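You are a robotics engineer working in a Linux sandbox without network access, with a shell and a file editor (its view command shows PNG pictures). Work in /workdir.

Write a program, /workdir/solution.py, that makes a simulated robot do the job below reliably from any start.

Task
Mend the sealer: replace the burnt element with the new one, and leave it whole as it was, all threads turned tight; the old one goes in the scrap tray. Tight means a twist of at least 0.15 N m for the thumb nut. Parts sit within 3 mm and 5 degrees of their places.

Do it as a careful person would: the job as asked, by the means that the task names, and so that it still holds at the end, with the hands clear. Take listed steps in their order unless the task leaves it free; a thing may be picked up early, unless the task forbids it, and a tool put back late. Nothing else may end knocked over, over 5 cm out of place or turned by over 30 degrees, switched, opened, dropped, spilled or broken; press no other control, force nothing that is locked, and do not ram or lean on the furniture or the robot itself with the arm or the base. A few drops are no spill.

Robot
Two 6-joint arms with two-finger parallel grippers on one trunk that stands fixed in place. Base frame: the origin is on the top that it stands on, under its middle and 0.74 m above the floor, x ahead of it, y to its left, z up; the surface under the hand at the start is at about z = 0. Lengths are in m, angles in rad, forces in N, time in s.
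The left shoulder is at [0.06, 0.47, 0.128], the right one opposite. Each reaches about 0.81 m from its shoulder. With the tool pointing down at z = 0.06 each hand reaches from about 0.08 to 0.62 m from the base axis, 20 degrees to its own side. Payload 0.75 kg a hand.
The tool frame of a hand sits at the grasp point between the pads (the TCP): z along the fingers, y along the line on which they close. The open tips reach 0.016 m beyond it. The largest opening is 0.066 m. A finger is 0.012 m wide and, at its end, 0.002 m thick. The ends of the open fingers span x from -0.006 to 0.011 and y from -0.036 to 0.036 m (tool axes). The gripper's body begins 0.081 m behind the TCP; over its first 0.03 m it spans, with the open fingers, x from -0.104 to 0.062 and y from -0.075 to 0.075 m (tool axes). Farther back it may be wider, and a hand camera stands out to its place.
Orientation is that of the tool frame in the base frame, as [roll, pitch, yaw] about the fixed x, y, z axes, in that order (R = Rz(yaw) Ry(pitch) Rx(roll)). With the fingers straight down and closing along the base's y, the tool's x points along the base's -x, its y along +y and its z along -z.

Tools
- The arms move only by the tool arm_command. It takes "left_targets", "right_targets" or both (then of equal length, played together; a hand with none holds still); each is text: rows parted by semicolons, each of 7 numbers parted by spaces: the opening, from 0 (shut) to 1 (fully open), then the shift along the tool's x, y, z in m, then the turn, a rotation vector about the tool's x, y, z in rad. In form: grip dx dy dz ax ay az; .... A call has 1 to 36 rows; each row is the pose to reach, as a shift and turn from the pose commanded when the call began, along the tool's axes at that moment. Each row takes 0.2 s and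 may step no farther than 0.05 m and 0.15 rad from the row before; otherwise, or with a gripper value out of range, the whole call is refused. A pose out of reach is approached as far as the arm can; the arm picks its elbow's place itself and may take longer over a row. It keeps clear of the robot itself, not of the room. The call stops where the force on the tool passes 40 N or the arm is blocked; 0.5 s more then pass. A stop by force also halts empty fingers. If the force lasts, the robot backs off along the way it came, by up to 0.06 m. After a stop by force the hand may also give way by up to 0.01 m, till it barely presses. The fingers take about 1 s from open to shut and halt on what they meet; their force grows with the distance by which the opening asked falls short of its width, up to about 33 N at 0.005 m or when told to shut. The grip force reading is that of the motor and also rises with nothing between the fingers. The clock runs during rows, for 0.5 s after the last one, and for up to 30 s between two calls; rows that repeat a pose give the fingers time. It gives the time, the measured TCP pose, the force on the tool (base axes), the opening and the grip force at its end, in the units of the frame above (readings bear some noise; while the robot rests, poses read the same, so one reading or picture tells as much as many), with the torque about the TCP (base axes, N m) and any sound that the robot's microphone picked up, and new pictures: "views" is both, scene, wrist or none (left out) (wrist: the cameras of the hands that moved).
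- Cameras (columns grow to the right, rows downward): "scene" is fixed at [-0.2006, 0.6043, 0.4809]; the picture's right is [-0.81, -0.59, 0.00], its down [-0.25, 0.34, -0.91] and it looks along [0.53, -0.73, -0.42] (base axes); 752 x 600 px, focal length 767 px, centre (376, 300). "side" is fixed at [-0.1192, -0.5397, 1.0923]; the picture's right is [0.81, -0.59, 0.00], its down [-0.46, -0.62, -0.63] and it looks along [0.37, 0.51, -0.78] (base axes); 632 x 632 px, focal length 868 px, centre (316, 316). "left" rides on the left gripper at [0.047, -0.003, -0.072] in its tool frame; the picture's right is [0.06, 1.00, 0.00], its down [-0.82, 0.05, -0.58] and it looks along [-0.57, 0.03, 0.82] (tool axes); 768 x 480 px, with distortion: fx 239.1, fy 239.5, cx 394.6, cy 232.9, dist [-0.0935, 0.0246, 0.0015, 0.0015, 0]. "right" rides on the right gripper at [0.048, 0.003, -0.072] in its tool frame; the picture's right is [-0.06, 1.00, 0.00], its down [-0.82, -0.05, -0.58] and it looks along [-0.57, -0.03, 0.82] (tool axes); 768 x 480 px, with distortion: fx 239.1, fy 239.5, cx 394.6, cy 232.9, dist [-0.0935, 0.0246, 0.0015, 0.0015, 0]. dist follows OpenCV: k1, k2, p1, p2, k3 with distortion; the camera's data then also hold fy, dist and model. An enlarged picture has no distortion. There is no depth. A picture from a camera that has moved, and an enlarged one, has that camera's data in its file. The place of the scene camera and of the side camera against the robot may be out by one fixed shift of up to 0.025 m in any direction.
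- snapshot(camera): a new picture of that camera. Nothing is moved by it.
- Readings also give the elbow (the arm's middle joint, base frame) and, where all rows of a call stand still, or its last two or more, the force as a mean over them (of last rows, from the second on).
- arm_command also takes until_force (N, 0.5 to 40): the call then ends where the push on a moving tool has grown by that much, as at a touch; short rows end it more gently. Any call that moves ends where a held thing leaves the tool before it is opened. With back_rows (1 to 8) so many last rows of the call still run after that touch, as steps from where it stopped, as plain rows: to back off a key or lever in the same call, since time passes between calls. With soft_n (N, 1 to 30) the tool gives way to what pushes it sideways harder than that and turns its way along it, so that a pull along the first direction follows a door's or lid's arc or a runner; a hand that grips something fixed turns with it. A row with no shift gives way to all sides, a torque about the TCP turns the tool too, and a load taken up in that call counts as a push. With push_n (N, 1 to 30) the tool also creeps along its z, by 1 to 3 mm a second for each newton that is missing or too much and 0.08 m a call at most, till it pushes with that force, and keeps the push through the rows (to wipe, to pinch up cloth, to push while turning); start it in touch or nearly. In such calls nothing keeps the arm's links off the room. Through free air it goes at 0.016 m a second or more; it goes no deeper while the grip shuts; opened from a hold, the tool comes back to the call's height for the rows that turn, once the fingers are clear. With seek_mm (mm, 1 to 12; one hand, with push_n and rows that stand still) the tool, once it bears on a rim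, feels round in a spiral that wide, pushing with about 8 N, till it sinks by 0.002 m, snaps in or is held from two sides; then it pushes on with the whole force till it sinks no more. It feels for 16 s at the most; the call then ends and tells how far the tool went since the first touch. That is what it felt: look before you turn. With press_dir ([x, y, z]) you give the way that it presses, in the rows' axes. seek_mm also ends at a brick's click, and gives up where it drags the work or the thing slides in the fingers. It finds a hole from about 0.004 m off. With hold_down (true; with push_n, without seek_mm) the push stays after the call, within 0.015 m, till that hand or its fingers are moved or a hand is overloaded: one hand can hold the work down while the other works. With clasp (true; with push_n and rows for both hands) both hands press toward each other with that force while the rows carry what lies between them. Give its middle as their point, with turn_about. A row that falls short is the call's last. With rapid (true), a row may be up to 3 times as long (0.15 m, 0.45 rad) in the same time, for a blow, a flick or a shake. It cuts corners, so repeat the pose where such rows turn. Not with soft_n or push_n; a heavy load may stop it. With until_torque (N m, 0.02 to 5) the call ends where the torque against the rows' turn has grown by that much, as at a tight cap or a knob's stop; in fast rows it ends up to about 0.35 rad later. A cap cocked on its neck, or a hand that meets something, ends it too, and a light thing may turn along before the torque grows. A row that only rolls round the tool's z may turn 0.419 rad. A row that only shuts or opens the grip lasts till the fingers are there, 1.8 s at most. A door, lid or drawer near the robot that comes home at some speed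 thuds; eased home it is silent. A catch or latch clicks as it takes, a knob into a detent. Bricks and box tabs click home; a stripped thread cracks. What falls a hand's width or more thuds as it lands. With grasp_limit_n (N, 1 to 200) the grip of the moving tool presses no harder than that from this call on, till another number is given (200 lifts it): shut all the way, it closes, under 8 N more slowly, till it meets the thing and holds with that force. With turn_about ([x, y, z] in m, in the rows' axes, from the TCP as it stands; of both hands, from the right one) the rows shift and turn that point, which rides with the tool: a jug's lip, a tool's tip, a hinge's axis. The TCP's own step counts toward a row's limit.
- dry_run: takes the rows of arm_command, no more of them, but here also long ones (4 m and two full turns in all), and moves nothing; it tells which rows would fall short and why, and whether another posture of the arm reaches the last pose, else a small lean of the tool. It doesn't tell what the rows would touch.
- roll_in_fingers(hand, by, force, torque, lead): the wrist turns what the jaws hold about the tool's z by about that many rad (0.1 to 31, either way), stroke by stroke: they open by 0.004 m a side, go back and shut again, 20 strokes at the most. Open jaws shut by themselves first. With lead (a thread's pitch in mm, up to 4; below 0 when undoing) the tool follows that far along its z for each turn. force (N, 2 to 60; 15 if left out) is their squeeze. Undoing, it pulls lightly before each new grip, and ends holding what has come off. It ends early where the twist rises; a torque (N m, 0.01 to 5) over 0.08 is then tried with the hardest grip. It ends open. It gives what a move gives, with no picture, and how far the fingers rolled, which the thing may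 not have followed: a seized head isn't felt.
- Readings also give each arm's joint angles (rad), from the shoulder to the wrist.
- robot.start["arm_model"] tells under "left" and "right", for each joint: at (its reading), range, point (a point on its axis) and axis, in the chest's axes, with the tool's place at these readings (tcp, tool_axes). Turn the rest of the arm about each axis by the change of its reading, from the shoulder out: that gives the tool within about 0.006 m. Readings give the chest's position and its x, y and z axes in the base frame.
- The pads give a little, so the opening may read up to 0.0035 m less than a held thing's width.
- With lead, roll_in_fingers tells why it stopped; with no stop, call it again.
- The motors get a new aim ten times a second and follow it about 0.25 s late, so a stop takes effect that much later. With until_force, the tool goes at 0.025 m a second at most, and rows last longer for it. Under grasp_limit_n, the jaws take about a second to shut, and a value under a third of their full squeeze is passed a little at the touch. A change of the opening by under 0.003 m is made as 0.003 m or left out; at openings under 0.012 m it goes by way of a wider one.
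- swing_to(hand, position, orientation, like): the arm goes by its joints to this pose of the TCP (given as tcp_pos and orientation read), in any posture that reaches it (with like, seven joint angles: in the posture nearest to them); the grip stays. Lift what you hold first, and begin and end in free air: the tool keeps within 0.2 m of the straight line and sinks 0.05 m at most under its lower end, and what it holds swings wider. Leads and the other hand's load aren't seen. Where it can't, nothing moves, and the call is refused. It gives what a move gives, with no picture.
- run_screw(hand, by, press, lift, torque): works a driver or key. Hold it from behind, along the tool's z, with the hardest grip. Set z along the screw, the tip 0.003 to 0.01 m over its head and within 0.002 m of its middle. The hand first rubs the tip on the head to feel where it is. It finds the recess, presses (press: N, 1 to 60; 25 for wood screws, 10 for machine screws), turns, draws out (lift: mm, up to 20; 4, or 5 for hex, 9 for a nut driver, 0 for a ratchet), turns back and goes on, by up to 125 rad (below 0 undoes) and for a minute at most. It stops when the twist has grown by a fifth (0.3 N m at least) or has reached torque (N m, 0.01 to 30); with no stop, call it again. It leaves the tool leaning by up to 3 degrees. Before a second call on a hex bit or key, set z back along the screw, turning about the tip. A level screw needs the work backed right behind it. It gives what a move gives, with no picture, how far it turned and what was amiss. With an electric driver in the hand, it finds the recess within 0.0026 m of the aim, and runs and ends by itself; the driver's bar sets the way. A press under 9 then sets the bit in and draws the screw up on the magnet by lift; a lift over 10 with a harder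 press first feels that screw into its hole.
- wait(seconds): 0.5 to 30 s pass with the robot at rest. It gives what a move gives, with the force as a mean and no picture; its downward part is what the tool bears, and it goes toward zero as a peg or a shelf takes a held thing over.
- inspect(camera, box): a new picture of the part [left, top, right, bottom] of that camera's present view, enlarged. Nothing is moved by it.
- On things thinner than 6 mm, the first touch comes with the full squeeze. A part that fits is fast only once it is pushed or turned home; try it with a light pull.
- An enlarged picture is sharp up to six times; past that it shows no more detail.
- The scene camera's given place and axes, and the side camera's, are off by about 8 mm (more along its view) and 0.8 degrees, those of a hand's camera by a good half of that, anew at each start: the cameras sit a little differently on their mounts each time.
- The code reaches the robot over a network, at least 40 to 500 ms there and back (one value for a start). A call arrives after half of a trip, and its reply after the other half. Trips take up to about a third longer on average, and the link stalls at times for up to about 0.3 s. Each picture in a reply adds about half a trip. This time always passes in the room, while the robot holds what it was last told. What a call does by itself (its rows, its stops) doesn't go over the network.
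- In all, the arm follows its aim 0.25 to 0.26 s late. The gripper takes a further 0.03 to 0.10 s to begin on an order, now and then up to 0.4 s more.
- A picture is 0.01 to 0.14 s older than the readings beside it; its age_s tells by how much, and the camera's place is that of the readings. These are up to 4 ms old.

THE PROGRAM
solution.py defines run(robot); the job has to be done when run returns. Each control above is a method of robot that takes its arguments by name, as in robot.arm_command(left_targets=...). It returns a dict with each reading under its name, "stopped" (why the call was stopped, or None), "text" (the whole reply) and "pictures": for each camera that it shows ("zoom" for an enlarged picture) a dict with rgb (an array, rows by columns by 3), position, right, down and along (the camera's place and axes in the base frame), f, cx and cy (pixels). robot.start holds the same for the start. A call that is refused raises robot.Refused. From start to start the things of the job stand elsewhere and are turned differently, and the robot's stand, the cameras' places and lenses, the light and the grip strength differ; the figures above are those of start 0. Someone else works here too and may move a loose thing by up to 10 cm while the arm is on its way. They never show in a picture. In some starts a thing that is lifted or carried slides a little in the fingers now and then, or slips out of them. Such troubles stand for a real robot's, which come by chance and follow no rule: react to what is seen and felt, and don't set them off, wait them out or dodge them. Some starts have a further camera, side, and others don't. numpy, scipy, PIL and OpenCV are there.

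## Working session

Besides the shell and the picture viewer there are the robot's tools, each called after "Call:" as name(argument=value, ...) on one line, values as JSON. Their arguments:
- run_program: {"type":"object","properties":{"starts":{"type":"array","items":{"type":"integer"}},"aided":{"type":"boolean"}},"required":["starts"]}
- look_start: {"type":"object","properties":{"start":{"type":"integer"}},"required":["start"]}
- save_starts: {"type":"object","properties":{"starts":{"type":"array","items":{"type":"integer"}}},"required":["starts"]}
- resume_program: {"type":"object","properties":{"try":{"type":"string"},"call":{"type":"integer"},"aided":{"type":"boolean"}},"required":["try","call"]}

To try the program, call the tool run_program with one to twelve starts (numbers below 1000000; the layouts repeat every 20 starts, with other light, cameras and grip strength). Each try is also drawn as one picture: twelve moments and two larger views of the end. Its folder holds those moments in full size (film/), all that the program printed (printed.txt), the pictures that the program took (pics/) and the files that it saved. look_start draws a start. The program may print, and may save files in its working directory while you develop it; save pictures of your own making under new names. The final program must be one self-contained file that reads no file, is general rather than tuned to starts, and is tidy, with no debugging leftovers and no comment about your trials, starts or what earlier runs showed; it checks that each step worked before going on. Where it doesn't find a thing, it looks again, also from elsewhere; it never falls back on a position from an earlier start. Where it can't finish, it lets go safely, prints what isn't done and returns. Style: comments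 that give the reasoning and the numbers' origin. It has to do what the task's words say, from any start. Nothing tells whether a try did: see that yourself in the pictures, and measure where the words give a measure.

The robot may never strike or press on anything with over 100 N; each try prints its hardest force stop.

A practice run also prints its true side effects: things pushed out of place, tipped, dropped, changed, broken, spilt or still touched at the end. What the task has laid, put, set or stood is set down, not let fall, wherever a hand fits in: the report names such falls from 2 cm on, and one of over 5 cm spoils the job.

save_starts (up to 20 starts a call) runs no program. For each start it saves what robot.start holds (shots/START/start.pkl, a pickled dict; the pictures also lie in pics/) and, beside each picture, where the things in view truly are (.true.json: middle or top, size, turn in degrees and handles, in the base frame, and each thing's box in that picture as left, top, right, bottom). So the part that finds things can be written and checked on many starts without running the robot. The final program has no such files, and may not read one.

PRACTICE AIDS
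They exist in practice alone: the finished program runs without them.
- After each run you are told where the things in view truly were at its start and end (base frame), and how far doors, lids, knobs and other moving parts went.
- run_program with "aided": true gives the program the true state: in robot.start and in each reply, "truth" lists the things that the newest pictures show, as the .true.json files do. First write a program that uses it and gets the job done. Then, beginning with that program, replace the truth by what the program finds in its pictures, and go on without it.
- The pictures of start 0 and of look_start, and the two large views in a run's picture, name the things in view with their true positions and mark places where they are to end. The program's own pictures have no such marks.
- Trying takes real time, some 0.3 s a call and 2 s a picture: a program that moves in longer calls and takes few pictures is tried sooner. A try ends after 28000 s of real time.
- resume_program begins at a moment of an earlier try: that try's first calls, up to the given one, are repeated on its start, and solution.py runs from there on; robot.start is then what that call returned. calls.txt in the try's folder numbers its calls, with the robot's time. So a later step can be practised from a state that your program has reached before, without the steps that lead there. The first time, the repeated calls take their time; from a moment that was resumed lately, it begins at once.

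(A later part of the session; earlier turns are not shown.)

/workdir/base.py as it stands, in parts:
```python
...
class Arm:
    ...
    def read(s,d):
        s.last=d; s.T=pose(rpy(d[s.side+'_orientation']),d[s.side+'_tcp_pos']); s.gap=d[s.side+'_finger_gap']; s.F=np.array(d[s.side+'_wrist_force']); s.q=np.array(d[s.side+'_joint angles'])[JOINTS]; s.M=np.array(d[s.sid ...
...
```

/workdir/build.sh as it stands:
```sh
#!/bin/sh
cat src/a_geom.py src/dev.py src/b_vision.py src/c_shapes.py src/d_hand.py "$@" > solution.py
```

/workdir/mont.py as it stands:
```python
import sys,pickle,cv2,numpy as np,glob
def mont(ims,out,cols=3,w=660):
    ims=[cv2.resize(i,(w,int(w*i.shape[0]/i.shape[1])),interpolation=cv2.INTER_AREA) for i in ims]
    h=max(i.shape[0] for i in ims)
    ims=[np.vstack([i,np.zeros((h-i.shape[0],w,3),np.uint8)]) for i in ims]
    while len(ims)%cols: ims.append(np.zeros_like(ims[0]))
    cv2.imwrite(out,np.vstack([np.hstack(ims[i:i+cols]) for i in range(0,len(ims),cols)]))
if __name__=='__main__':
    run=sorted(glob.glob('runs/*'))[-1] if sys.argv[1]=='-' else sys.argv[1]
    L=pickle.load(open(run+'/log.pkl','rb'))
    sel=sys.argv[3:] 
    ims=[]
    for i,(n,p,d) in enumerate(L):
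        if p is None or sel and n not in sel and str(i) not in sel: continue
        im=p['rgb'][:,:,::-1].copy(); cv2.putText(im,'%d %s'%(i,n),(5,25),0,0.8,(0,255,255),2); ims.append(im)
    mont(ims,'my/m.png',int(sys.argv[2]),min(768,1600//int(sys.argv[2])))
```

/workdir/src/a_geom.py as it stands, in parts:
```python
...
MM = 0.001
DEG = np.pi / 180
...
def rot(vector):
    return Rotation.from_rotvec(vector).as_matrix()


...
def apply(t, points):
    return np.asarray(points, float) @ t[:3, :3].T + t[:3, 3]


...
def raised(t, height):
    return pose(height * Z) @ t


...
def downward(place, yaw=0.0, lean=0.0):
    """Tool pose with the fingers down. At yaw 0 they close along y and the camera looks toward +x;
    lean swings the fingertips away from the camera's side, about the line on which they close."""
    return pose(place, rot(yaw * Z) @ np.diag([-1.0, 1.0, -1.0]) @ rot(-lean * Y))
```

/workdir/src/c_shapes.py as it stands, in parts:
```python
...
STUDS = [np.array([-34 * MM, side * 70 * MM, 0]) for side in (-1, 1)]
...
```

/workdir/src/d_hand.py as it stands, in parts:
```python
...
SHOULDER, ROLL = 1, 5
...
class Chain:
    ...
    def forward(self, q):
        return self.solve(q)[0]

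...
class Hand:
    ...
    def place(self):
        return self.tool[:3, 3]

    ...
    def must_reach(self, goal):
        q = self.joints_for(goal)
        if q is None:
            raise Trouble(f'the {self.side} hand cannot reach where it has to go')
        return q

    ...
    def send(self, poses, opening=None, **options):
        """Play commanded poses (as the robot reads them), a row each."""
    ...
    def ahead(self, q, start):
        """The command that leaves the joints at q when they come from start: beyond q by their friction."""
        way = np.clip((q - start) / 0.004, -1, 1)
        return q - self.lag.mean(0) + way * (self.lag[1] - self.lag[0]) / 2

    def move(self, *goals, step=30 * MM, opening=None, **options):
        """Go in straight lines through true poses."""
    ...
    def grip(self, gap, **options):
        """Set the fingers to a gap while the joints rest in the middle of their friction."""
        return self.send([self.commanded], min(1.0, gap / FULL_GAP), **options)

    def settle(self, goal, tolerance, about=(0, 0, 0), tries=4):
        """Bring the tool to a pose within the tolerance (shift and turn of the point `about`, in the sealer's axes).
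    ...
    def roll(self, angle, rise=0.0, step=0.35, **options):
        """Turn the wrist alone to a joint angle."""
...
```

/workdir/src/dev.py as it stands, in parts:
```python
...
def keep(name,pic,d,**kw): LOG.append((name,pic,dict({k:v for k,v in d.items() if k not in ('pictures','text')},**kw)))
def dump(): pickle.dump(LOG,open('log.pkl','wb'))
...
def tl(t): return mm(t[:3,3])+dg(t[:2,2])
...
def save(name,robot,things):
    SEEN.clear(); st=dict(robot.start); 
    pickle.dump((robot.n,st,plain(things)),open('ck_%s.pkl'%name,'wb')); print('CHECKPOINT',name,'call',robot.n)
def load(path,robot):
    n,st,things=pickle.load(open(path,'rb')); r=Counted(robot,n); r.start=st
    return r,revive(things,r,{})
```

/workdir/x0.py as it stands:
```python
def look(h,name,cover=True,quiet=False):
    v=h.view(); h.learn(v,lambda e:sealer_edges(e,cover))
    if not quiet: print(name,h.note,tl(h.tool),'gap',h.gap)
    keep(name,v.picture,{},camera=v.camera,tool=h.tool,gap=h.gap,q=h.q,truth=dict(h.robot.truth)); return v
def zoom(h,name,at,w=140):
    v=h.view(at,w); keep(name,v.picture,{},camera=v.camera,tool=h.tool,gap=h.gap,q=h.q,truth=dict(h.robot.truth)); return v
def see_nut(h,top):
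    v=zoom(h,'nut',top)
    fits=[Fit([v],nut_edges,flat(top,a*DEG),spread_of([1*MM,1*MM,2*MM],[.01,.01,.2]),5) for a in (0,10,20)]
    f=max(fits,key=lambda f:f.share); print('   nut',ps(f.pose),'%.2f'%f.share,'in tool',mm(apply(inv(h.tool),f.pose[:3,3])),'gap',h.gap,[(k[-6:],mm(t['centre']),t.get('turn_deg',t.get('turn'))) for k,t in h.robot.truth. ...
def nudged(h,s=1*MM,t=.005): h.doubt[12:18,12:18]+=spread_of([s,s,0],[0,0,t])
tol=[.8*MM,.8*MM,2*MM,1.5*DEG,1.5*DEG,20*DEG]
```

Call:
run_program(starts=[3], aided=true)

```text
start 3: the program ran to its end; ended at 105 s after 68 calls; force stops 0; side effects: none; picture: runs/008_start3/film.png
truly, at the start (base frame, m): new element middle [0.408, -0.015, 0.021], turned -95.0 degrees; element cover middle [0.278, -0.065, 0.067], turned -90.0 degrees; thumb nut middle [0.263, 0.005, 0.07], turned -90.0 degrees; thumb nut middle [0.263, -0.135, 0.07], turned -90.0 degrees; burnt element middle [0.297, -0.065, 0.069], turned -90.0 degrees; scrap top [0.327, 0.175, 0.004], turned -90.0 degrees; spare sealer arm middle [0.297, -0.35, 0.25], turned to 125.0 degrees (shut 0.0, open 125.0); spare sealer middle [0.291, -0.09, 0.056], turned -90.0 degrees; scrap tray middle [0.327, 0.175, 0.013], turned -90.0 degrees; element rest middle [0.408, -0.015, 0.008], turned -95.0 degrees; leaflet middle [0.587, -0.172, 0.133], turned -89.0 degrees; bottle cap middle [0.237, 0.405, 0.011], turned 90.0 degrees; refill bottle middle [0.327, 0.465, 0.07], turned -168.0 degrees
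truly, at the end (base frame, m): new element middle [0.408, -0.015, 0.021], turned -95.0 degrees; element cover middle [0.278, -0.065, 0.067], turned -90.0 degrees; thumb nut middle [0.263, 0.005, 0.07], turned -90.0 degrees; thumb nut middle [0.263, -0.135, 0.075], turned 23.0 degrees; burnt element middle [0.297, -0.065, 0.069], turned -90.0 degrees; scrap top [0.327, 0.175, 0.004], turned -90.0 degrees; spare sealer middle [0.291, -0.09, 0.056], turned -90.0 degrees; element rest middle [0.408, -0.015, 0.008], turned -95.0 degrees; spare sealer arm middle [0.297, -0.35, 0.25], turned to 125.0 degrees (shut 0.0, open 125.0); bottle cap middle [0.237, 0.405, 0.011], turned 90.0 degrees; scrap tray middle [0.327, 0.175, 0.013], turned -90.0 degrees; leaflet middle [0.587, -0.172, 0.133], turned -89.0 degrees; refill bottle middle [0.327, 0.465, 0.07], turned -168.0 degrees; bottle cap middle [0.237, 0.465, 0.011], turned 90.0 degrees; refill bottle middle [0.412, 0.465, 0.07], turned -121.0 degrees; bottle cap middle [0.237, 0.525, 0.011], turned 90.0 degrees
truly, parts that move: spare sealer arm turns from 0 (shut) to 125 (open) degrees: 125 at the start, 125 to 125 on the way, 125 at the end
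 -0.1] [-34.8 -69.6 88.0][0.3 0.0] gap 0.0309
gripped 0.0248 33.3
CHECKPOINT g1 call 30
rolled [-34.3 -69.6 88.7][0.3 0.0] [-0.6 -3.4 -0.9]
   nut [-34.1 -69.5 81.3][-0.2 -0.3 3.8] 1.00 in tool [0.1 -0.0 7.4] gap 0.0248 [('mb nut', '[263.0 -135.0 72.0]', None)]
   nut [-34.1 -69.6 81.3][-0.0 -0.2 3.9] 1.00 in tool [-0.7 0.3 7.8] gap 0.0308 [('mb nut', '[263.0 -135.0 72.0]', None)]
at share 0.98 n 144 reach 6 moved [-0.1 0.0 0.1] [-34.4 -68.9 89.2][0.3 0.2] gap 0.0308
gripped 0.0248 33.3
CHECKPOINT g2 call 37
rolled [-33.6 -69.2 89.9][0.3 0.2] [0.9 0.  4.3]
   nut [-34.0 -69.7 82.1][-0.1 -0.1 -8.3] 1.00 in tool [-0.6 -0.0 7.8] gap 0.0248 [('mb nut', '[263.0 -135.0 73.0]', None)]
   nut [-34.1 -69.7 82.4][-0.1 -0.1 -8.3] 0.99 in tool [-1.7 0.4 7.6] gap 0.0308 [('mb nut', '[263.0 -135.0 73.0]', None)]
  settle 2.1 [0.0 0.0 0.0 -6.2 6.0 11.4] miss [0.4 -0.1 1.1 -0.8 -4.6 2.1] -> 0.9
at share 0.97 n 140 reach 6 moved [-0.1 0.0 0.1] [-33.9 -69.1 89.8][0.6 0.2] gap 0.0308
gripped 0.0244 32.8
CHECKPOINT g3 call 45
rolled [-33.9 -69.4 90.4][0.4 0.2] [ 1.  -0.6 -0.6]
   nut [-34.2 -69.6 82.9][-0.1 -0.2 10.4] 1.00 in tool [-0.4 -0.1 7.5] gap 0.0243 [('mb nut', '[263.0 -135.0 74.0]', None)]
   nut [-34.3 -69.4 83.3][-0.1 -0.2 11.2] 1.00 in tool [0.5 -0.0 7.5] gap 0.0314 [('mb nut', '[263.0 -135.0 74.0]', None)]
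at share 0.95 n 139 reach 6 moved [0.1 -0.0 -0.1] [-34.3 -69.9 90.7][0.4 -0.1] gap 0.0314
gripped 0.0235 33.0
CHECKPOINT g4 call 52
rolled [-34.3 -69.8 91.3][0.4 0.1] [2.3 3.  1. ]
   nut [-34.2 -69.6 84.1][-0.1 -0.2 34.4] 1.00 in tool [0.1 -0.1 7.2] gap 0.0233 [('mb nut', '[263.0 -135.0 74.0]', None)]
   nut [-34.0 -69.5 84.0][-0.1 -0.3 4.8] 1.00 in tool [0.8 -0.5 7.0] gap 0.0312 [('mb nut', '[263.0 -135.0 74.0]', None)]
  settle 1.3 [0.0 0.0 0.0 4.5 -2.6 -15.8] miss [0.3 0.6 -1.3 -4.8 2.9 0.3] -> 1.1
  settle 1.1 [0.0 0.0 0.0 4.1 0.0 -3.0] miss [0.1 -0.7 1.1 5.7 0.9 -6.1] -> 1.7
  settle 1.7 [0.0 0.0 0.0 -5.9 -3.6 21.1] miss [1.3 0.3 -0.4 1.9 1.9 0.9] -> 1.3
  settle 1.3 [0.0 0.0 0.0 -4.8 0.0 4.7] miss [1.1 -0.8 0.4 5.7 3.1 -4.0] -> 2.3
at share 0.98 n 145 reach 6 moved [-0.1 -0.0 0.0] [-35.9 -69.6 91.3][0.3 0.1] gap 0.0312
gripped 0.0231 33.0
CHECKPOINT g5 call 63
rolled [-34.5 -69.6 92.0][0.6 0.2] [ 0.1 -0.6  0.7]
   nut [-34.3 -69.5 84.9][-0.1 -0.3 -6.7] 1.00 in tool [0.2 -0.0 7.1] gap 0.0231 [('mb nut', '[263.0 -135.0 75.0]', None)]
   nut [-34.2 -69.5 84.9][-0.1 -0.3 -6.8] 0.99 in tool [-0.1 -0.4 7.4] gap 0.0311 [('mb nut', '[263.0 -135.0 75.0]', None)]
```

```bash
cd /workdir; python3 - <<'E'
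import pickle
L=pickle.load(open('runs/008_start3/log.pkl','rb'))
for n,p,d in L:
    print(n,d['gap'],[(t['centre'],{k:v for k,v in t.items() if k not in('name','centre','box','size')}) for k,t in d['truth'].items() if 'nut' in k])
E
head -c 1500 runs/008_start3/printed.txt; python3 mont.py - 3 nut
```

```text
first 0.066 [([0.263, -0.135, 0.07], {'yaw': -90.0, 'tilt': 0, 'foot_top_z': [0.061, 0.079]})]
above 0.031 [([0.263, -0.135, 0.07], {'yaw': -90.0, 'tilt': 0, 'foot_top_z': [0.061, 0.079]})]
above 0.031 [([0.263, -0.135, 0.07], {'yaw': -90.0, 'tilt': 0, 'foot_top_z': [0.061, 0.079]})]
nut 0.031 [([0.263, -0.135, 0.07], {'yaw': -90.0, 'tilt': 0, 'foot_top_z': [0.061, 0.079]})]
at 0.031 [([0.263, -0.135, 0.07], {'yaw': -90.0, 'tilt': 0, 'foot_top_z': [0.061, 0.079]})]
nut 0.0249 [([0.263, -0.135, 0.071], {'yaw': -133.0, 'tilt': 0, 'foot_top_z': [0.062, 0.08]})]
nut 0.0309 [([0.263, -0.135, 0.071], {'yaw': -133.0, 'tilt': 0, 'foot_top_z': [0.062, 0.08]})]
at 0.0309 [([0.263, -0.135, 0.071], {'yaw': -133.0, 'tilt': 0, 'foot_top_z': [0.062, 0.08]})]
nut 0.0248 [([0.263, -0.135, 0.072], {'yaw': -176.0, 'tilt': 0, 'foot_top_z': [0.063, 0.081]})]
nut 0.0308 [([0.263, -0.135, 0.072], {'yaw': -176.0, 'tilt': 0, 'foot_top_z': [0.063, 0.081]})]
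at 0.0308 [([0.263, -0.135, 0.072], {'yaw': -176.0, 'tilt': 0, 'foot_top_z': [0.063, 0.081]})]
nut 0.0248 [([0.263, -0.135, 0.073], {'yaw': 142.0, 'tilt': 0, 'foot_top_z': [0.064, 0.082]})]
nut 0.0308 [([0.263, -0.135, 0.073], {'yaw': 142.0, 'tilt': 0, 'foot_top_z': [0.064, 0.082]})]
at 0.0308 [([0.263, -0.135, 0.073], {'yaw': 142.0, 'tilt': 0, 'foot_top_z': [0.064, 0.082]})]
nut 0.0243 [([0.263, -0.135, 0.074], {'yaw': 101.0, 'tilt': 0, 'foot_top_z': [0.065, 0.083]})]
nut 0.0314 [([0.263, -0.135, 0.074], {'yaw': 101.0, 'tilt': 0, 'foot_top_z': [0.065, 0.083]})]
at 0.0314 [([0.263, -0.135, 0.074], {'yaw': 101.0, 'tilt': 0, 'foot_top_z': [0.065, 0.083]})]
nut 0.0233 [([0.263, -0.135, 0.074], {'yaw': 65.0, 'tilt': 0, 'foot_top_z': [0.065, 0.083]})]
nut 0.0312 [([0.263, -0.135, 0.074], {'yaw': 65.0, 'tilt': 0, 'foot_top_z': [0.065, 0.083]})]
at 0.0312 [([0.263, -0.135, 0.074], {'yaw': 65.0, 'tilt': 0, 'foot_top_z': [0.065, 0.083]})]
nut 0.0231 [([0.263, -0.135, 0.075], {'yaw': 23.0, 'tilt': 0, 'foot_top_z': [0.066, 0.084]})]
nut 0.0311 [([0.263, -0.135, 0.075], {'yaw': 23.0, 'tilt': 0, 'foot_top_z': [0.066, 0.084]})]
{'new element': {'name': 'new element', 'centre': [0.408, -0.015, 0.021], 'size': [0.196, 0.014, 0.009], 'yaw': -95.0, 'tilt': 0, 'foot_top_z': [0.016, 0.025]}, 'element cover': {'name': 'element cover', 'centre': [0.278, -0.065, 0.067], 'size': [0.204, 0.062, 0.019], 'yaw': -90.0, 'tilt': 0, 'foot_top_z': [0.058, 0.077]}, 'thumb nut': {'name': 'thumb nut', 'centre': [0.263, -0.135, 0.07], 'size': [0.026, 0.026, 0.018], 'yaw': -90.0, 'tilt': 0, 'foot_top_z': [0.061, 0.079]}, 'burnt element': {'name': 'burnt element', 'centre': [0.297, -0.065, 0.069], 'size': [0.196, 0.014, 0.009], 'yaw': -90.0, 'tilt': 0, 'foot_top_z': [0.064, 0.073]}, 'scrap': {'name': 'scrap',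 'top': [0.327, 0.175, 0.004], 'size': [0.094, 0.244], 'yaw': -90.0}, 'spare sealer arm': {'name': 'spare sealer arm', 'centre': [0.297, -0.35, 0.25], 'handles': [[0.297, -0.422, 0.327]], 'moves': 'turns', 'axis': [1.0, 0.0, 0.0], 'pivot': [0.297, -0.238, 0.098], 'now': 125.0, 'shut_open': [0.0, 125.0]}, 'spare sealer': {'name': 'spare sealer', 'centre': [0.291, -0.09, 0.056], 'size': [0.336, 0.096, 0.112], 'yaw': -90.0, 'tilt': 0, 'foot_top_z': [0.0, 0.112]}, 'scrap tray': {'name': 'scrap tray', 'centre': [0.327, 0.175, 0.013], 'size': [0.1, 0.25, 0.025], 'yaw': -90.0, 'tilt': 0, 'foot_top_z': [0.0, 0.025]}, 'element rest': {'name': 'element rest', 'centre': [0.408, -0.015, 0.008], 'size': [0.14, 0.04, 0.016], 'yaw': -95.0, 'tilt': 0, 'foot_top_z': [0.0, 0.016]}, 'leaflet': {'name': 'leaflet', 'centre': [0.587, -0.172
```

View /workdir/my/m.png

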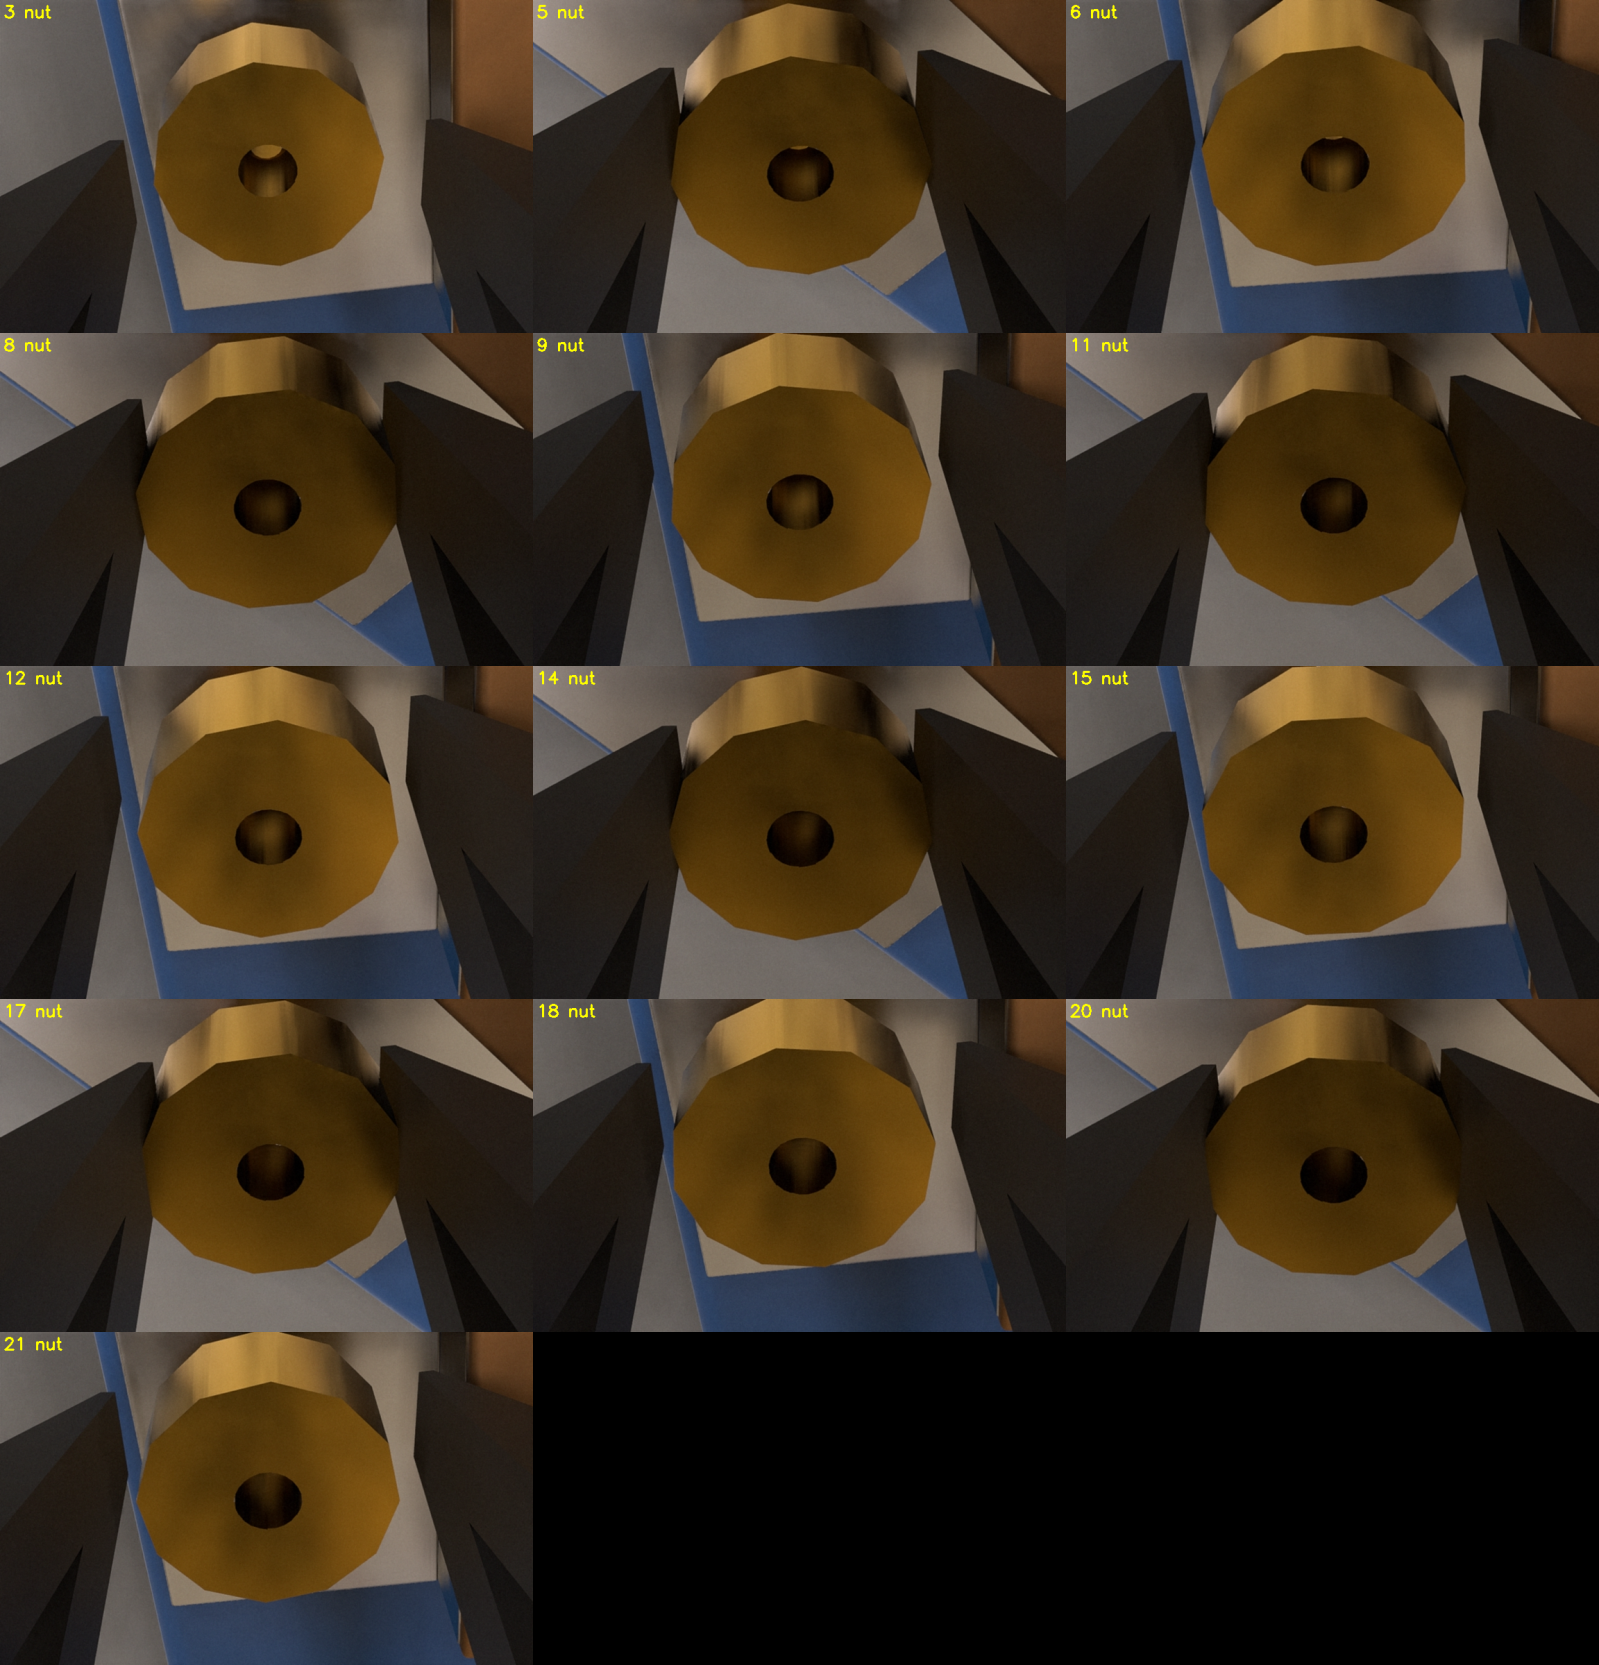

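```bash
cd /workdir; sed -i "s/t.get('turn_deg',t.get('turn'))/t['yaw'],t['tilt']/" x0.py; cat > x3.py <<'E'
def lift_roll(h,angle,rise,step=.35):
    # shoulder to the lifting side of its friction first, then rise while rolling
    q=h.q.copy(); goal=h.must_reach(raised(h.tool,rise)); goal[ROLL]=angle
    rest=q-h.lag.mean(0); a=rest.copy(); a[1]=q[1]-h.lag[1,1]
    b=h.ahead(goal,q); n=max(3,int(abs(angle-q[ROLL])/step)+1)
    return h.send([h.chain.forward(a+(b-a)*u) for u in np.r_[np.arange(n+1)/n,1]])
def run(robot):
    robot,(R,L,top)=load('/workdir/runs/008_start3/ck_g5.pkl',robot)
    stud=STUDS[0]; q6=R.q[5]
    try:
        for k in range(3):
            R.roll(-2.9); print('rolled',tl(R.tool),R.force); top=see_nut(R,top)
            R.grip(.031); R.roll(q6); top=see_nut(R,top)
            R.settle(downward(top+.008*Z,-90*DEG),tol,tries=2); look(R,'at'); R.grip(0)
        save('free',robot,[R,L,top])
        z=R.place[2]; lift_roll(R,0,6*MM); print('lifted',tl(R.tool),R.force); top=see_nut(R,top+(R.place[2]-z)*Z)
        z=R.place[2]; lift_roll(R,-2,10*MM); print('lifted',tl(R.tool),R.force); top=see_nut(R,top+(R.place[2]-z)*Z)
    finally: dump()
E
sh build.sh x0.py x3.py
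```

```text
(no output)
```

Call:
resume_program(try="008_start3", call=63, aided=true)

```text
start 3: the program crashed; ended at 136 s after 27 calls; force stops 0; side effects: sp nut1 is still touched; picture: runs/009_start3/film.png
truly, at the start (base frame, m): new element middle [0.408, -0.015, 0.021], turned -95.0 degrees; element cover middle [0.278, -0.065, 0.067], turned -90.0 degrees; thumb nut middle [0.263, 0.005, 0.07], turned -90.0 degrees; thumb nut middle [0.263, -0.135, 0.07], turned -90.0 degrees; burnt element middle [0.297, -0.065, 0.069], turned -90.0 degrees; scrap top [0.327, 0.175, 0.004], turned -90.0 degrees; spare sealer arm middle [0.297, -0.35, 0.25], turned to 125.0 degrees (shut 0.0, open 125.0); spare sealer middle [0.291, -0.09, 0.056], turned -90.0 degrees; scrap tray middle [0.327, 0.175, 0.013], turned -90.0 degrees; element rest middle [0.408, -0.015, 0.008], turned -95.0 degrees; leaflet middle [0.587, -0.172, 0.133], turned -89.0 degrees; bottle cap middle [0.237, 0.405, 0.011], turned 90.0 degrees; refill bottle middle [0.327, 0.465, 0.07], turned -168.0 degrees
truly, at the end (base frame, m): new element middle [0.408, -0.015, 0.021], turned -95.0 degrees; element cover middle [0.278, -0.065, 0.067], turned -90.0 degrees; thumb nut middle [0.263, 0.005, 0.07], turned -90.0 degrees; thumb nut middle [0.262, -0.137, 0.081], turned 82.0 degrees; burnt element middle [0.297, -0.065, 0.069], turned -90.0 degrees; scrap top [0.327, 0.175, 0.004], turned -90.0 degrees; spare sealer middle [0.291, -0.09, 0.056], turned -90.0 degrees; element rest middle [0.408, -0.015, 0.008], turned -95.0 degrees; spare sealer arm middle [0.297, -0.35, 0.25], turned to 125.0 degrees (shut 0.0, open 125.0); bottle cap middle [0.237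, 0.405, 0.011], turned 90.0 degrees; scrap tray middle [0.327, 0.175, 0.013], turned -90.0 degrees; refill bottle middle [0.327, 0.465, 0.07], turned -168.0 degrees; leaflet middle [0.587, -0.172, 0.133], turned -89.0 degrees; bottle cap middle [0.237, 0.465, 0.011], turned 90.0 degrees; refill bottle middle [0.412, 0.465, 0.07], turned -121.0 degrees; bottle cap middle [0.237, 0.525, 0.011], turned 90.0 degrees
truly, parts that move: spare sealer arm turns from 0 (shut) to 125 (open) degrees: 125 at the start, 125 to 125 on the way, 125 at the end
 [-0.2 0.1 7.3] gap 0.0311 [('mb nut', '[263.0 -135.0 75.0]', 23.0, 0)]
at share 0.96 n 142 reach 6 moved [-0.0 0.2 0.1] [-34.3 -69.4 92.2][0.6 0.2] gap 0.0311
rolled [-34.1 -69.3 93.0][0.6 0.3] [0.7 1.5 1.8]
   nut [-34.3 -69.6 85.7][-0.1 -0.6 10.6] 0.99 in tool [-0.5 0.1 7.3] gap 0.0232 [('mb nut', '[263.0 -135.0 76.0]', -19.0, 0)]
   nut [-34.2 -69.5 85.8][-0.2 -0.3 10.8] 1.00 in tool [-0.4 -0.6 7.0] gap 0.0312 [('mb nut', '[263.0 -135.0 76.0]', -19.0, 0)]
  settle 1.0 [0.0 0.0 0.0 0.0 2.9 16.8] miss [-0.2 -1.0 2.4 1.4 -1.3 -3.6] -> 1.0
at share 0.93 n 137 reach 6 moved [0.0 -0.1 0.0] [-34.3 -70.0 92.6][0.6 0.1] gap 0.0312
rolled [-34.7 -70.0 93.7][0.7 -0.2] [3.1 5.8 0.4]
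   nut [-34.5 -69.9 86.6][-0.1 -0.5 -6.9] 1.00 in tool [0.1 -0.0 7.0] gap 0.0231 [('mb nut', '[263.0 -135.0 77.0]', -66.0, 0)]
   nut [-34.5 -69.7 85.7][-0.1 -0.4 -6.5] 0.99 in tool [1.2 0.6 7.7] gap 0.0311 [('mb nut', '[263.0 -135.0 76.0]', -66.0, 0)]
  settle 1.7 [0.0 0.0 0.0 0.0 -6.5 13.3] miss [-1.0 -0.6 0.1 0.3 -5.2 -4.4] -> 1.4
  settle 1.4 [0.0 0.0 0.0 0.0 5.1 14.0] miss [-0.2 0.6 -0.4 1.9 5.7 -2.0] -> 1.3
at share 0.95 n 139 reach 6 moved [0.1 -0.0 0.0] [-35.0 -70.6 93.5][0.4 -0.1] gap 0.0311
CHECKPOINT free call 87
lifted [-34.5 -70.9 99.0][0.3 -0.1] [ 0.6  1.8 -6.3]
   nut [-34.9 -71.8 90.9][0.0 -0.2 21.7] 0.96 in tool [1.0 -0.0 8.1] gap 0.0231 [('mb nut', '[262.0 -137.0 81.0]', 82.0, 0)]
Traceback (most recent call last):
  File "solution.py", line 741, in run
    z=R.place[2]; lift_roll(R,-2,10*MM); print('lifted',tl(R.tool),R.force); top=see_nut(R,top+(R.place[2]-z)*Z)
                  ~~~~~~~~~^^^^^^^^^^^^
  File "solution.py", line 730, in lift_roll
    return h.send([h.chain.forward(a+(b-a)*u) for u in np.r_[np.arange(n+1)/n,1]])
           ~~~~~~^^^^^^^^^^^^^^^^^^^^^^^^^^^^^^^^^^^^^^^^^^^^^^^^^^^^^^^^^^^^^^^^^
  File "solution.py", line 623, in send
    reply = self.robot.arm_command(**{self.side + '_targets': text}, **options)
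  File "solution.py", line 119, in g
    s.n+=1; d=f(**kw)
              ~^^^^^^
Refused: row 2 steps farther than a row can; nothing moved
```

```bash
cd /workdir; cat >> x0.py <<'E'
def lift_roll(h,angle,rise,step=.35,**kw):
    q=h.q.copy(); goal=h.must_reach(raised(h.tool,rise)); goal[ROLL]=angle
    a=q-h.lag.mean(0); a[1]=q[1]-h.lag[1 if rise>0 else 0,1]
    b=h.ahead(goal,q); n=max(3,int(abs(angle-q[ROLL])/step)+1)
    ps_=[h.chain.forward(a+(b-a)*u) for u in np.r_[np.arange(n+1)/n,1]]
    ps_=[ps_[0]]+[p for i in range(1,len(ps_)) for p in [ps_[i]]]
    return h.send(ps_,**kw)
E
python3 - <<'E'
import re
s=open('/workdir/x0.py').read()
s=s.replace("def lift_roll(h,angle,rise,step=.35,**kw)","def lift_roll(h,angle,rise,step=.14,**kw)")
open('/workdir/x0.py','w').write(s)
E
cat > x3.py <<'E'
def run(robot):
    robot,(R,L,top)=load('/workdir/runs/009_start3/ck_free.pkl',robot)
    try:
      for i,stud in enumerate(STUDS):
        if i:
            top=stud+.079*Z
            R.move(downward(top+.05*Z,-90*DEG),opening=31/66); look(R,'above')
            R.move(downward(top+.024*Z,-90*DEG)); look(R,'above')
            R.settle(downward(top+.024*Z,-90*DEG),tol); top=see_nut(R,top)
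            R.move(downward(top+.008*Z,-90*DEG),step=4*MM)
            for k in range(9):
                R.settle(downward(top+.008*Z,-90*DEG),tol,tries=2)
                R.grip(0); q6=R.q[5]
                if k==8: break
                R.roll(-2.9); R.grip(.031); R.roll(q6); top=see_nut(R,top)
        z=R.place[2]; lift_roll(R,1.0,14*MM); print('lifted',tl(R.tool),R.force); top=see_nut(R,top+(R.place[2]-z)*Z)
        R.move(raised(R.tool,.02)); look(R,'lifted'); see_nut(R,apply(R.tool,[0,0,.008]))
        for yaw in (-90,0,90):
            R.move(downward(stud+[0,0,.112]-rot(yaw*DEG*Z)@[.02,0,0],yaw*DEG)); look(R,'lifted'); zoom(R,'stud',stud+.068*Z)
        spot=np.array([-.11,stud[1]*2,0])
        R.move(downward(spot+.13*Z),downward(spot+.045*Z)); look(R,'low')
        R.move(downward(spot+.026*Z),step=4*MM); look(R,'set'); R.grip(.045); see_nut(R,spot+.018*Z); R.move(downward(spot+.13*Z))
        save('off%d'%i,robot,[R,L])
      for stud in STUDS:
        for yaw in (-90,0,90):
            R.move(downward(stud+[0,0,.1]-rot(yaw*DEG*Z)@[.01,0,0],yaw*DEG),opening=1); look(R,'bare'); zoom(R,'stud',stud+.066*Z)
      for b in ('scene','side'):
        if b in robot.start['pictures']: keep(b,robot.snapshot(camera=b)['pictures'][b],{})
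      save('bare',robot,[R,L])
    finally: dump()
E
sh build.sh x0.py x3.py
```

```text
(no output)
```

Call:
resume_program(try="009_start3", call=87, aided=true)

```text
start 3: the program ran to its end; ended at 339 s after 125 calls; force stops 0; side effects: none; picture: runs/010_start3/film.png
truly, at the start (base frame, m): new element middle [0.408, -0.015, 0.021], turned -95.0 degrees; element cover middle [0.278, -0.065, 0.067], turned -90.0 degrees; thumb nut middle [0.263, 0.005, 0.07], turned -90.0 degrees; thumb nut middle [0.263, -0.135, 0.07], turned -90.0 degrees; burnt element middle [0.297, -0.065, 0.069], turned -90.0 degrees; scrap top [0.327, 0.175, 0.004], turned -90.0 degrees; spare sealer arm middle [0.297, -0.35, 0.25], turned to 125.0 degrees (shut 0.0, open 125.0); spare sealer middle [0.291, -0.09, 0.056], turned -90.0 degrees; scrap tray middle [0.327, 0.175, 0.013], turned -90.0 degrees; element rest middle [0.408, -0.015, 0.008], turned -95.0 degrees; leaflet middle [0.587, -0.172, 0.133], turned -89.0 degrees; bottle cap middle [0.237, 0.405, 0.011], turned 90.0 degrees; refill bottle middle [0.327, 0.465, 0.07], turned -168.0 degrees
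truly, at the end (base frame, m): new element middle [0.408, -0.015, 0.021], turned -95.0 degrees; element cover middle [0.278, -0.064, 0.067], turned -89.0 degrees; thumb nut middle [0.19, 0.075, 0.009], turned 98.0 degrees; thumb nut middle [0.188, -0.207, 0.009], turned 22.0 degrees; burnt element middle [0.297, -0.065, 0.069], turned -90.0 degrees; scrap top [0.327, 0.175, 0.004], turned -90.0 degrees; spare sealer middle [0.291, -0.09, 0.056], turned -90.0 degrees; element rest middle [0.408, -0.015, 0.008], turned -95.0 degrees; scrap tray middle [0.327, 0.175, 0.013], turned -90.0 degrees; bottle cap middle [0.237, 0.405, 0.011], turned 90.0 degrees; refill bottle middle [0.327, 0.465, 0.07], turned -168.0 degrees; bottle cap middle [0.237, 0.465, 0.011], turned 90.0 degrees; leaflet middle [0.587, -0.172, 0.133], turned -89.0 degrees; refill bottle middle [0.412, 0.465, 0.07], turned -121.0 degrees; bottle cap middle [0.237, 0.525, 0.011], turned 90.0 degrees; refill bottle middle [0.327, 0.55, 0.07], turned 98.0 degrees
truly, parts that move: spare sealer arm turns from 0 (shut) to 125 (open) degrees: 125 at the start, 125 to 125 on the way, 125 at the end
.2 3.5] 1.00 in tool [0.4 0.0 8.5] gap 0.0311 [('mb nut', '[188.0 -207.0 9.0]', 22.0, 0)]
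   nut [-34.6 70.3 83.8][0.1 -0.3 0.8] 1.00 in tool [0.1 0.0 8.5] gap 0.0306 [('mb nut', '[188.0 -207.0 9.0]', 22.0, 0)]
   nut [-34.4 70.3 84.7][0.0 -0.3 0.7] 0.99 in tool [0.4 -0.3 7.7] gap 0.0307 [('mb nut', '[188.0 -207.0 9.0]', 22.0, 0)]
   nut [-34.4 70.5 85.4][-0.1 -0.4 1.2] 1.00 in tool [0.2 0.5 7.7] gap 0.0311 [('mb nut', '[188.0 -207.0 9.0]', 22.0, 0)]
  settle 1.2 [0.0 0.0 0.0 -2.8 -2.0 31.6] miss [0.7 -0.7 0.8 -2.9 -5.3 0.3] -> 1.5
  settle 1.5 [0.0 0.0 0.0 0.0 4.6 23.3] miss [0.5 0.5 1.1 -0.4 -0.6 3.3] -> 1.0
   nut [-34.5 70.2 85.4][-0.0 -0.4 4.3] 0.99 in tool [2.9 0.7 6.9] gap 0.0308 [('mb nut', '[188.0 -207.0 9.0]', 22.0, 0)]
  settle 4.0 [-12.4 0.0 0.0 31.4 -15.1 -186.8] miss [2.0 -0.7 0.2 -6.7 2.9 5.8] -> 1.1
  settle 1.1 [0.0 0.0 0.0 0.0 -3.1 80.2] miss [-0.4 0.7 -1.8 0.2 3.3 -5.7] -> 0.9
lifted [-34.8 69.6 107.4][0.6 0.3] [ 4.1  8.6 -1.8]
   nut [-34.8 69.7 100.5][0.1 -0.6 -11.2] 0.96 in tool [-0.0 0.1 6.9] gap 0.0248 [('mb nut', '[188.0 -207.0 9.0]', 22.0, 0)]
lifted share 0.92 n 205 reach 13 moved [-1.0 0.4 0.3] [-36.1 69.1 124.8][0.5 -0.1] gap 0.0248
   nut [-36.0 69.2 117.9][-0.3 -0.5 19.2] 0.91 in tool [-0.0 0.1 6.9] gap 0.0248 [('mb nut', '[188.0 -207.0 9.0]', 22.0, 0)]
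lifted share 0.92 n 237 reach 14 moved [1.0 -0.2 0.4] [-33.8 87.7 108.2][-0.1 -0.6] gap 0.0248
lifted share 0.88 n 138 reach 14 moved [-0.6 -0.4 -1.1] [-56.4 70.1 111.1][0.0 -0.1] gap 0.0248
lifted share 0.97 n 140 reach 13 moved [0.2 0.1 0.2] [-33.2 51.0 112.8][0.4 0.2] gap 0.0246
low share 0.98 n 43 reach 23 moved [-0.4 -0.2 -0.9] [-111.2 140.6 40.0][0.0 -0.7] gap 0.0246
set share 1.00 n 43 reach 16 moved [0.0 -0.0 0.0] [-109.7 141.0 26.7][0.2 0.1] gap 0.0246
   nut [-109.3 140.9 17.9][0.0 -0.3 8.2] 1.00 in tool [0.3 0.5 5.5] gap 0.0445 [('mb nut', '[188.0 -207.0 9.0]', 22.0, 0)]
CHECKPOINT off1 call 192
bare share 0.98 n 180 reach 19 moved [0.1 -0.3 0.2] [-33.6 -60.4 103.6][0.5 0.7] gap 0.0656
bare share 0.99 n 197 reach 14 moved [0.2 -0.1 -0.3] [-43.5 -70.3 103.7][0.1 0.7] gap 0.0656
bare share 0.96 n 299 reach 15 moved [0.2 0.1 -0.1] [-35.0 -81.9 98.5][-0.1 -0.0] gap 0.0656
bare share 0.95 n 333 reach 16 moved [-0.1 -0.0 1.0] [-35.3 77.7 98.4][0.2 -0.6] gap 0.0656
bare share 0.73 n 139 reach 14 moved [1.4 -0.7 -0.1] [-43.1 69.7 100.0][-0.0 0.3] gap 0.0656
bare share 0.79 n 129 reach 14 moved [-0.1 -0.1 0.0] [-34.3 59.0 98.0][-0.1 -0.3] gap 0.0656
CHECKPOINT bare call 212
```

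```bash
cd /workdir; grep -v settle runs/010_start3/printed.txt | cut -c1-130 | head -32; python3 mont.py - 3 stud scene side
```

```text
lifted [-34.3 -71.2 106.8][0.3 -0.3] [ 0.7 -0.7 -6.5]
   nut [-35.4 -71.3 98.9][-0.2 -0.1 -5.6] 0.96 in tool [1.1 -0.0 7.9] gap 0.0231 [('mb nut', '[262.0 -136.0 89.0]', 24.0, 0)]
lifted share 0.90 n 169 reach 14 moved [-0.6 0.3 -0.1] [-35.5 -72.0 124.9][0.1 -0.6] gap 0.0231
   nut [-36.5 -72.1 117.0][-0.4 0.1 24.2] 0.94 in tool [1.1 -0.0 8.0] gap 0.0231 [('mb nut', '[261.0 -137.0 107.0]', 24.0, 1)]
lifted share 0.97 n 150 reach 14 moved [0.3 0.2 -0.0] [-34.6 -49.9 110.4][0.1 -0.4] gap 0.0231
lifted share 0.87 n 139 reach 14 moved [0.0 -0.4 -0.4] [-54.5 -70.1 109.5][-0.3 -0.2] gap 0.0231
lifted share 0.90 n 207 reach 14 moved [-0.4 -0.6 0.5] [-34.6 -92.1 111.9][-0.1 -0.1] gap 0.0231
low share 0.68 n 15 reach 27 moved [0.0 0.0 0.0] [-111.1 -141.6 45.4][0.2 0.0] gap 0.0231
set share 0.65 n 15 reach 30 moved [0.0 0.0 0.0] [-109.6 -140.4 27.2][0.2 0.0] gap 0.0231
   nut [-110.8 -140.3 19.4][0.2 -0.1 -8.2] 1.00 in tool [1.4 -0.3 7.8] gap 0.0451 [('mb nut', '[188.0 -207.0 9.0]', 22.0, 0)]
CHECKPOINT off0 call 108
above share 0.99 n 288 reach 26 moved [-0.2 0.6 0.6] [-35.4 69.4 124.7][0.0 -0.6] gap 0.0311
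above share 0.96 n 255 reach 6 moved [0.3 -0.1 -0.1] [-34.5 70.4 99.4][0.1 -0.3] gap 0.0311
   nut [-34.0 70.3 79.5][-0.1 -0.3 0.0] 0.93 in tool [1.7 -0.4 20.0] gap 0.0311 [('mb nut', '[188.0 -207.0 9.0]', 22.0, 0)]
   nut [-34.0 70.5 80.2][-0.1 -0.3 24.3] 0.97 in tool [-1.4 -0.3 11.5] gap 0.0309 [('mb nut', '[188.0 -207.0 9.0]', 22.0, 0)]
   nut [-34.2 70.2 81.2][-0.1 -0.3 -2.1] 0.99 in tool [-1.2 -0.6 11.3] gap 0.0312 [('mb nut', '[188.0 -207.0 9.0]', 22.0, 0)]
   nut [-34.7 70.2 82.0][0.0 -0.3 -12.5] 1.00 in tool [1.5 1.0 7.9] gap 0.0311 [('mb nut', '[188.0 -207.0 9.0]', 22.0, 0)]
   nut [-34.7 70.1 83.0][-0.0 -0.2 3.5] 1.00 in tool [0.4 0.0 8.5] gap 0.0311 [('mb nut', '[188.0 -207.0 9.0]', 22.0, 0)]
   nut [-34.6 70.3 83.8][0.1 -0.3 0.8] 1.00 in tool [0.1 0.0 8.5] gap 0.0306 [('mb nut', '[188.0 -207.0 9.0]', 22.0, 0)]
   nut [-34.4 70.3 84.7][0.0 -0.3 0.7] 0.99 in tool [0.4 -0.3 7.7] gap 0.0307 [('mb nut', '[188.0 -207.0 9.0]', 22.0, 0)]
   nut [-34.4 70.5 85.4][-0.1 -0.4 1.2] 1.00 in tool [0.2 0.5 7.7] gap 0.0311 [('mb nut', '[188.0 -207.0 9.0]', 22.0, 0)]
   nut [-34.5 70.2 85.4][-0.0 -0.4 4.3] 0.99 in tool [2.9 0.7 6.9] gap 0.0308 [('mb nut', '[188.0 -207.0 9.0]', 22.0, 0)]
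lifted [-34.8 69.6 107.4][0.6 0.3] [ 4.1  8.6 -1.8]
   nut [-34.8 69.7 100.5][0.1 -0.6 -11.2] 0.96 in tool [-0.0 0.1 6.9] gap 0.0248 [('mb nut', '[188.0 -207.0 9.0]', 22.0, 0)]
lifted share 0.92 n 205 reach 13 moved [-1.0 0.4 0.3] [-36.1 69.1 124.8][0.5 -0.1] gap 0.0248
   nut [-36.0 69.2 117.9][-0.3 -0.5 19.2] 0.91 in tool [-0.0 0.1 6.9] gap 0.0248 [('mb nut', '[188.0 -207.0 9.0]', 22.0, 0)]
lifted share 0.92 n 237 reach 14 moved [1.0 -0.2 0.4] [-33.8 87.7 108.2][-0.1 -0.6] gap 0.0248
lifted share 0.88 n 138 reach 14 moved [-0.6 -0.4 -1.1] [-56.4 70.1 111.1][0.0 -0.1] gap 0.0248
lifted share 0.97 n 140 reach 13 moved [0.2 0.1 0.2] [-33.2 51.0 112.8][0.4 0.2] gap 0.0246
low share 0.98 n 43 reach 23 moved [-0.4 -0.2 -0.9] [-111.2 140.6 40.0][0.0 -0.7] gap 0.0246
set share 1.00 n 43 reach 16 moved [0.0 -0.0 0.0] [-109.7 141.0 26.7][0.2 0.1] gap 0.0246
   nut [-109.3 140.9 17.9][0.0 -0.3 8.2] 1.00 in tool [0.3 0.5 5.5] gap 0.0445 [('mb nut', '[188.0 -207.0 9.0]', 22.0, 0)]
```

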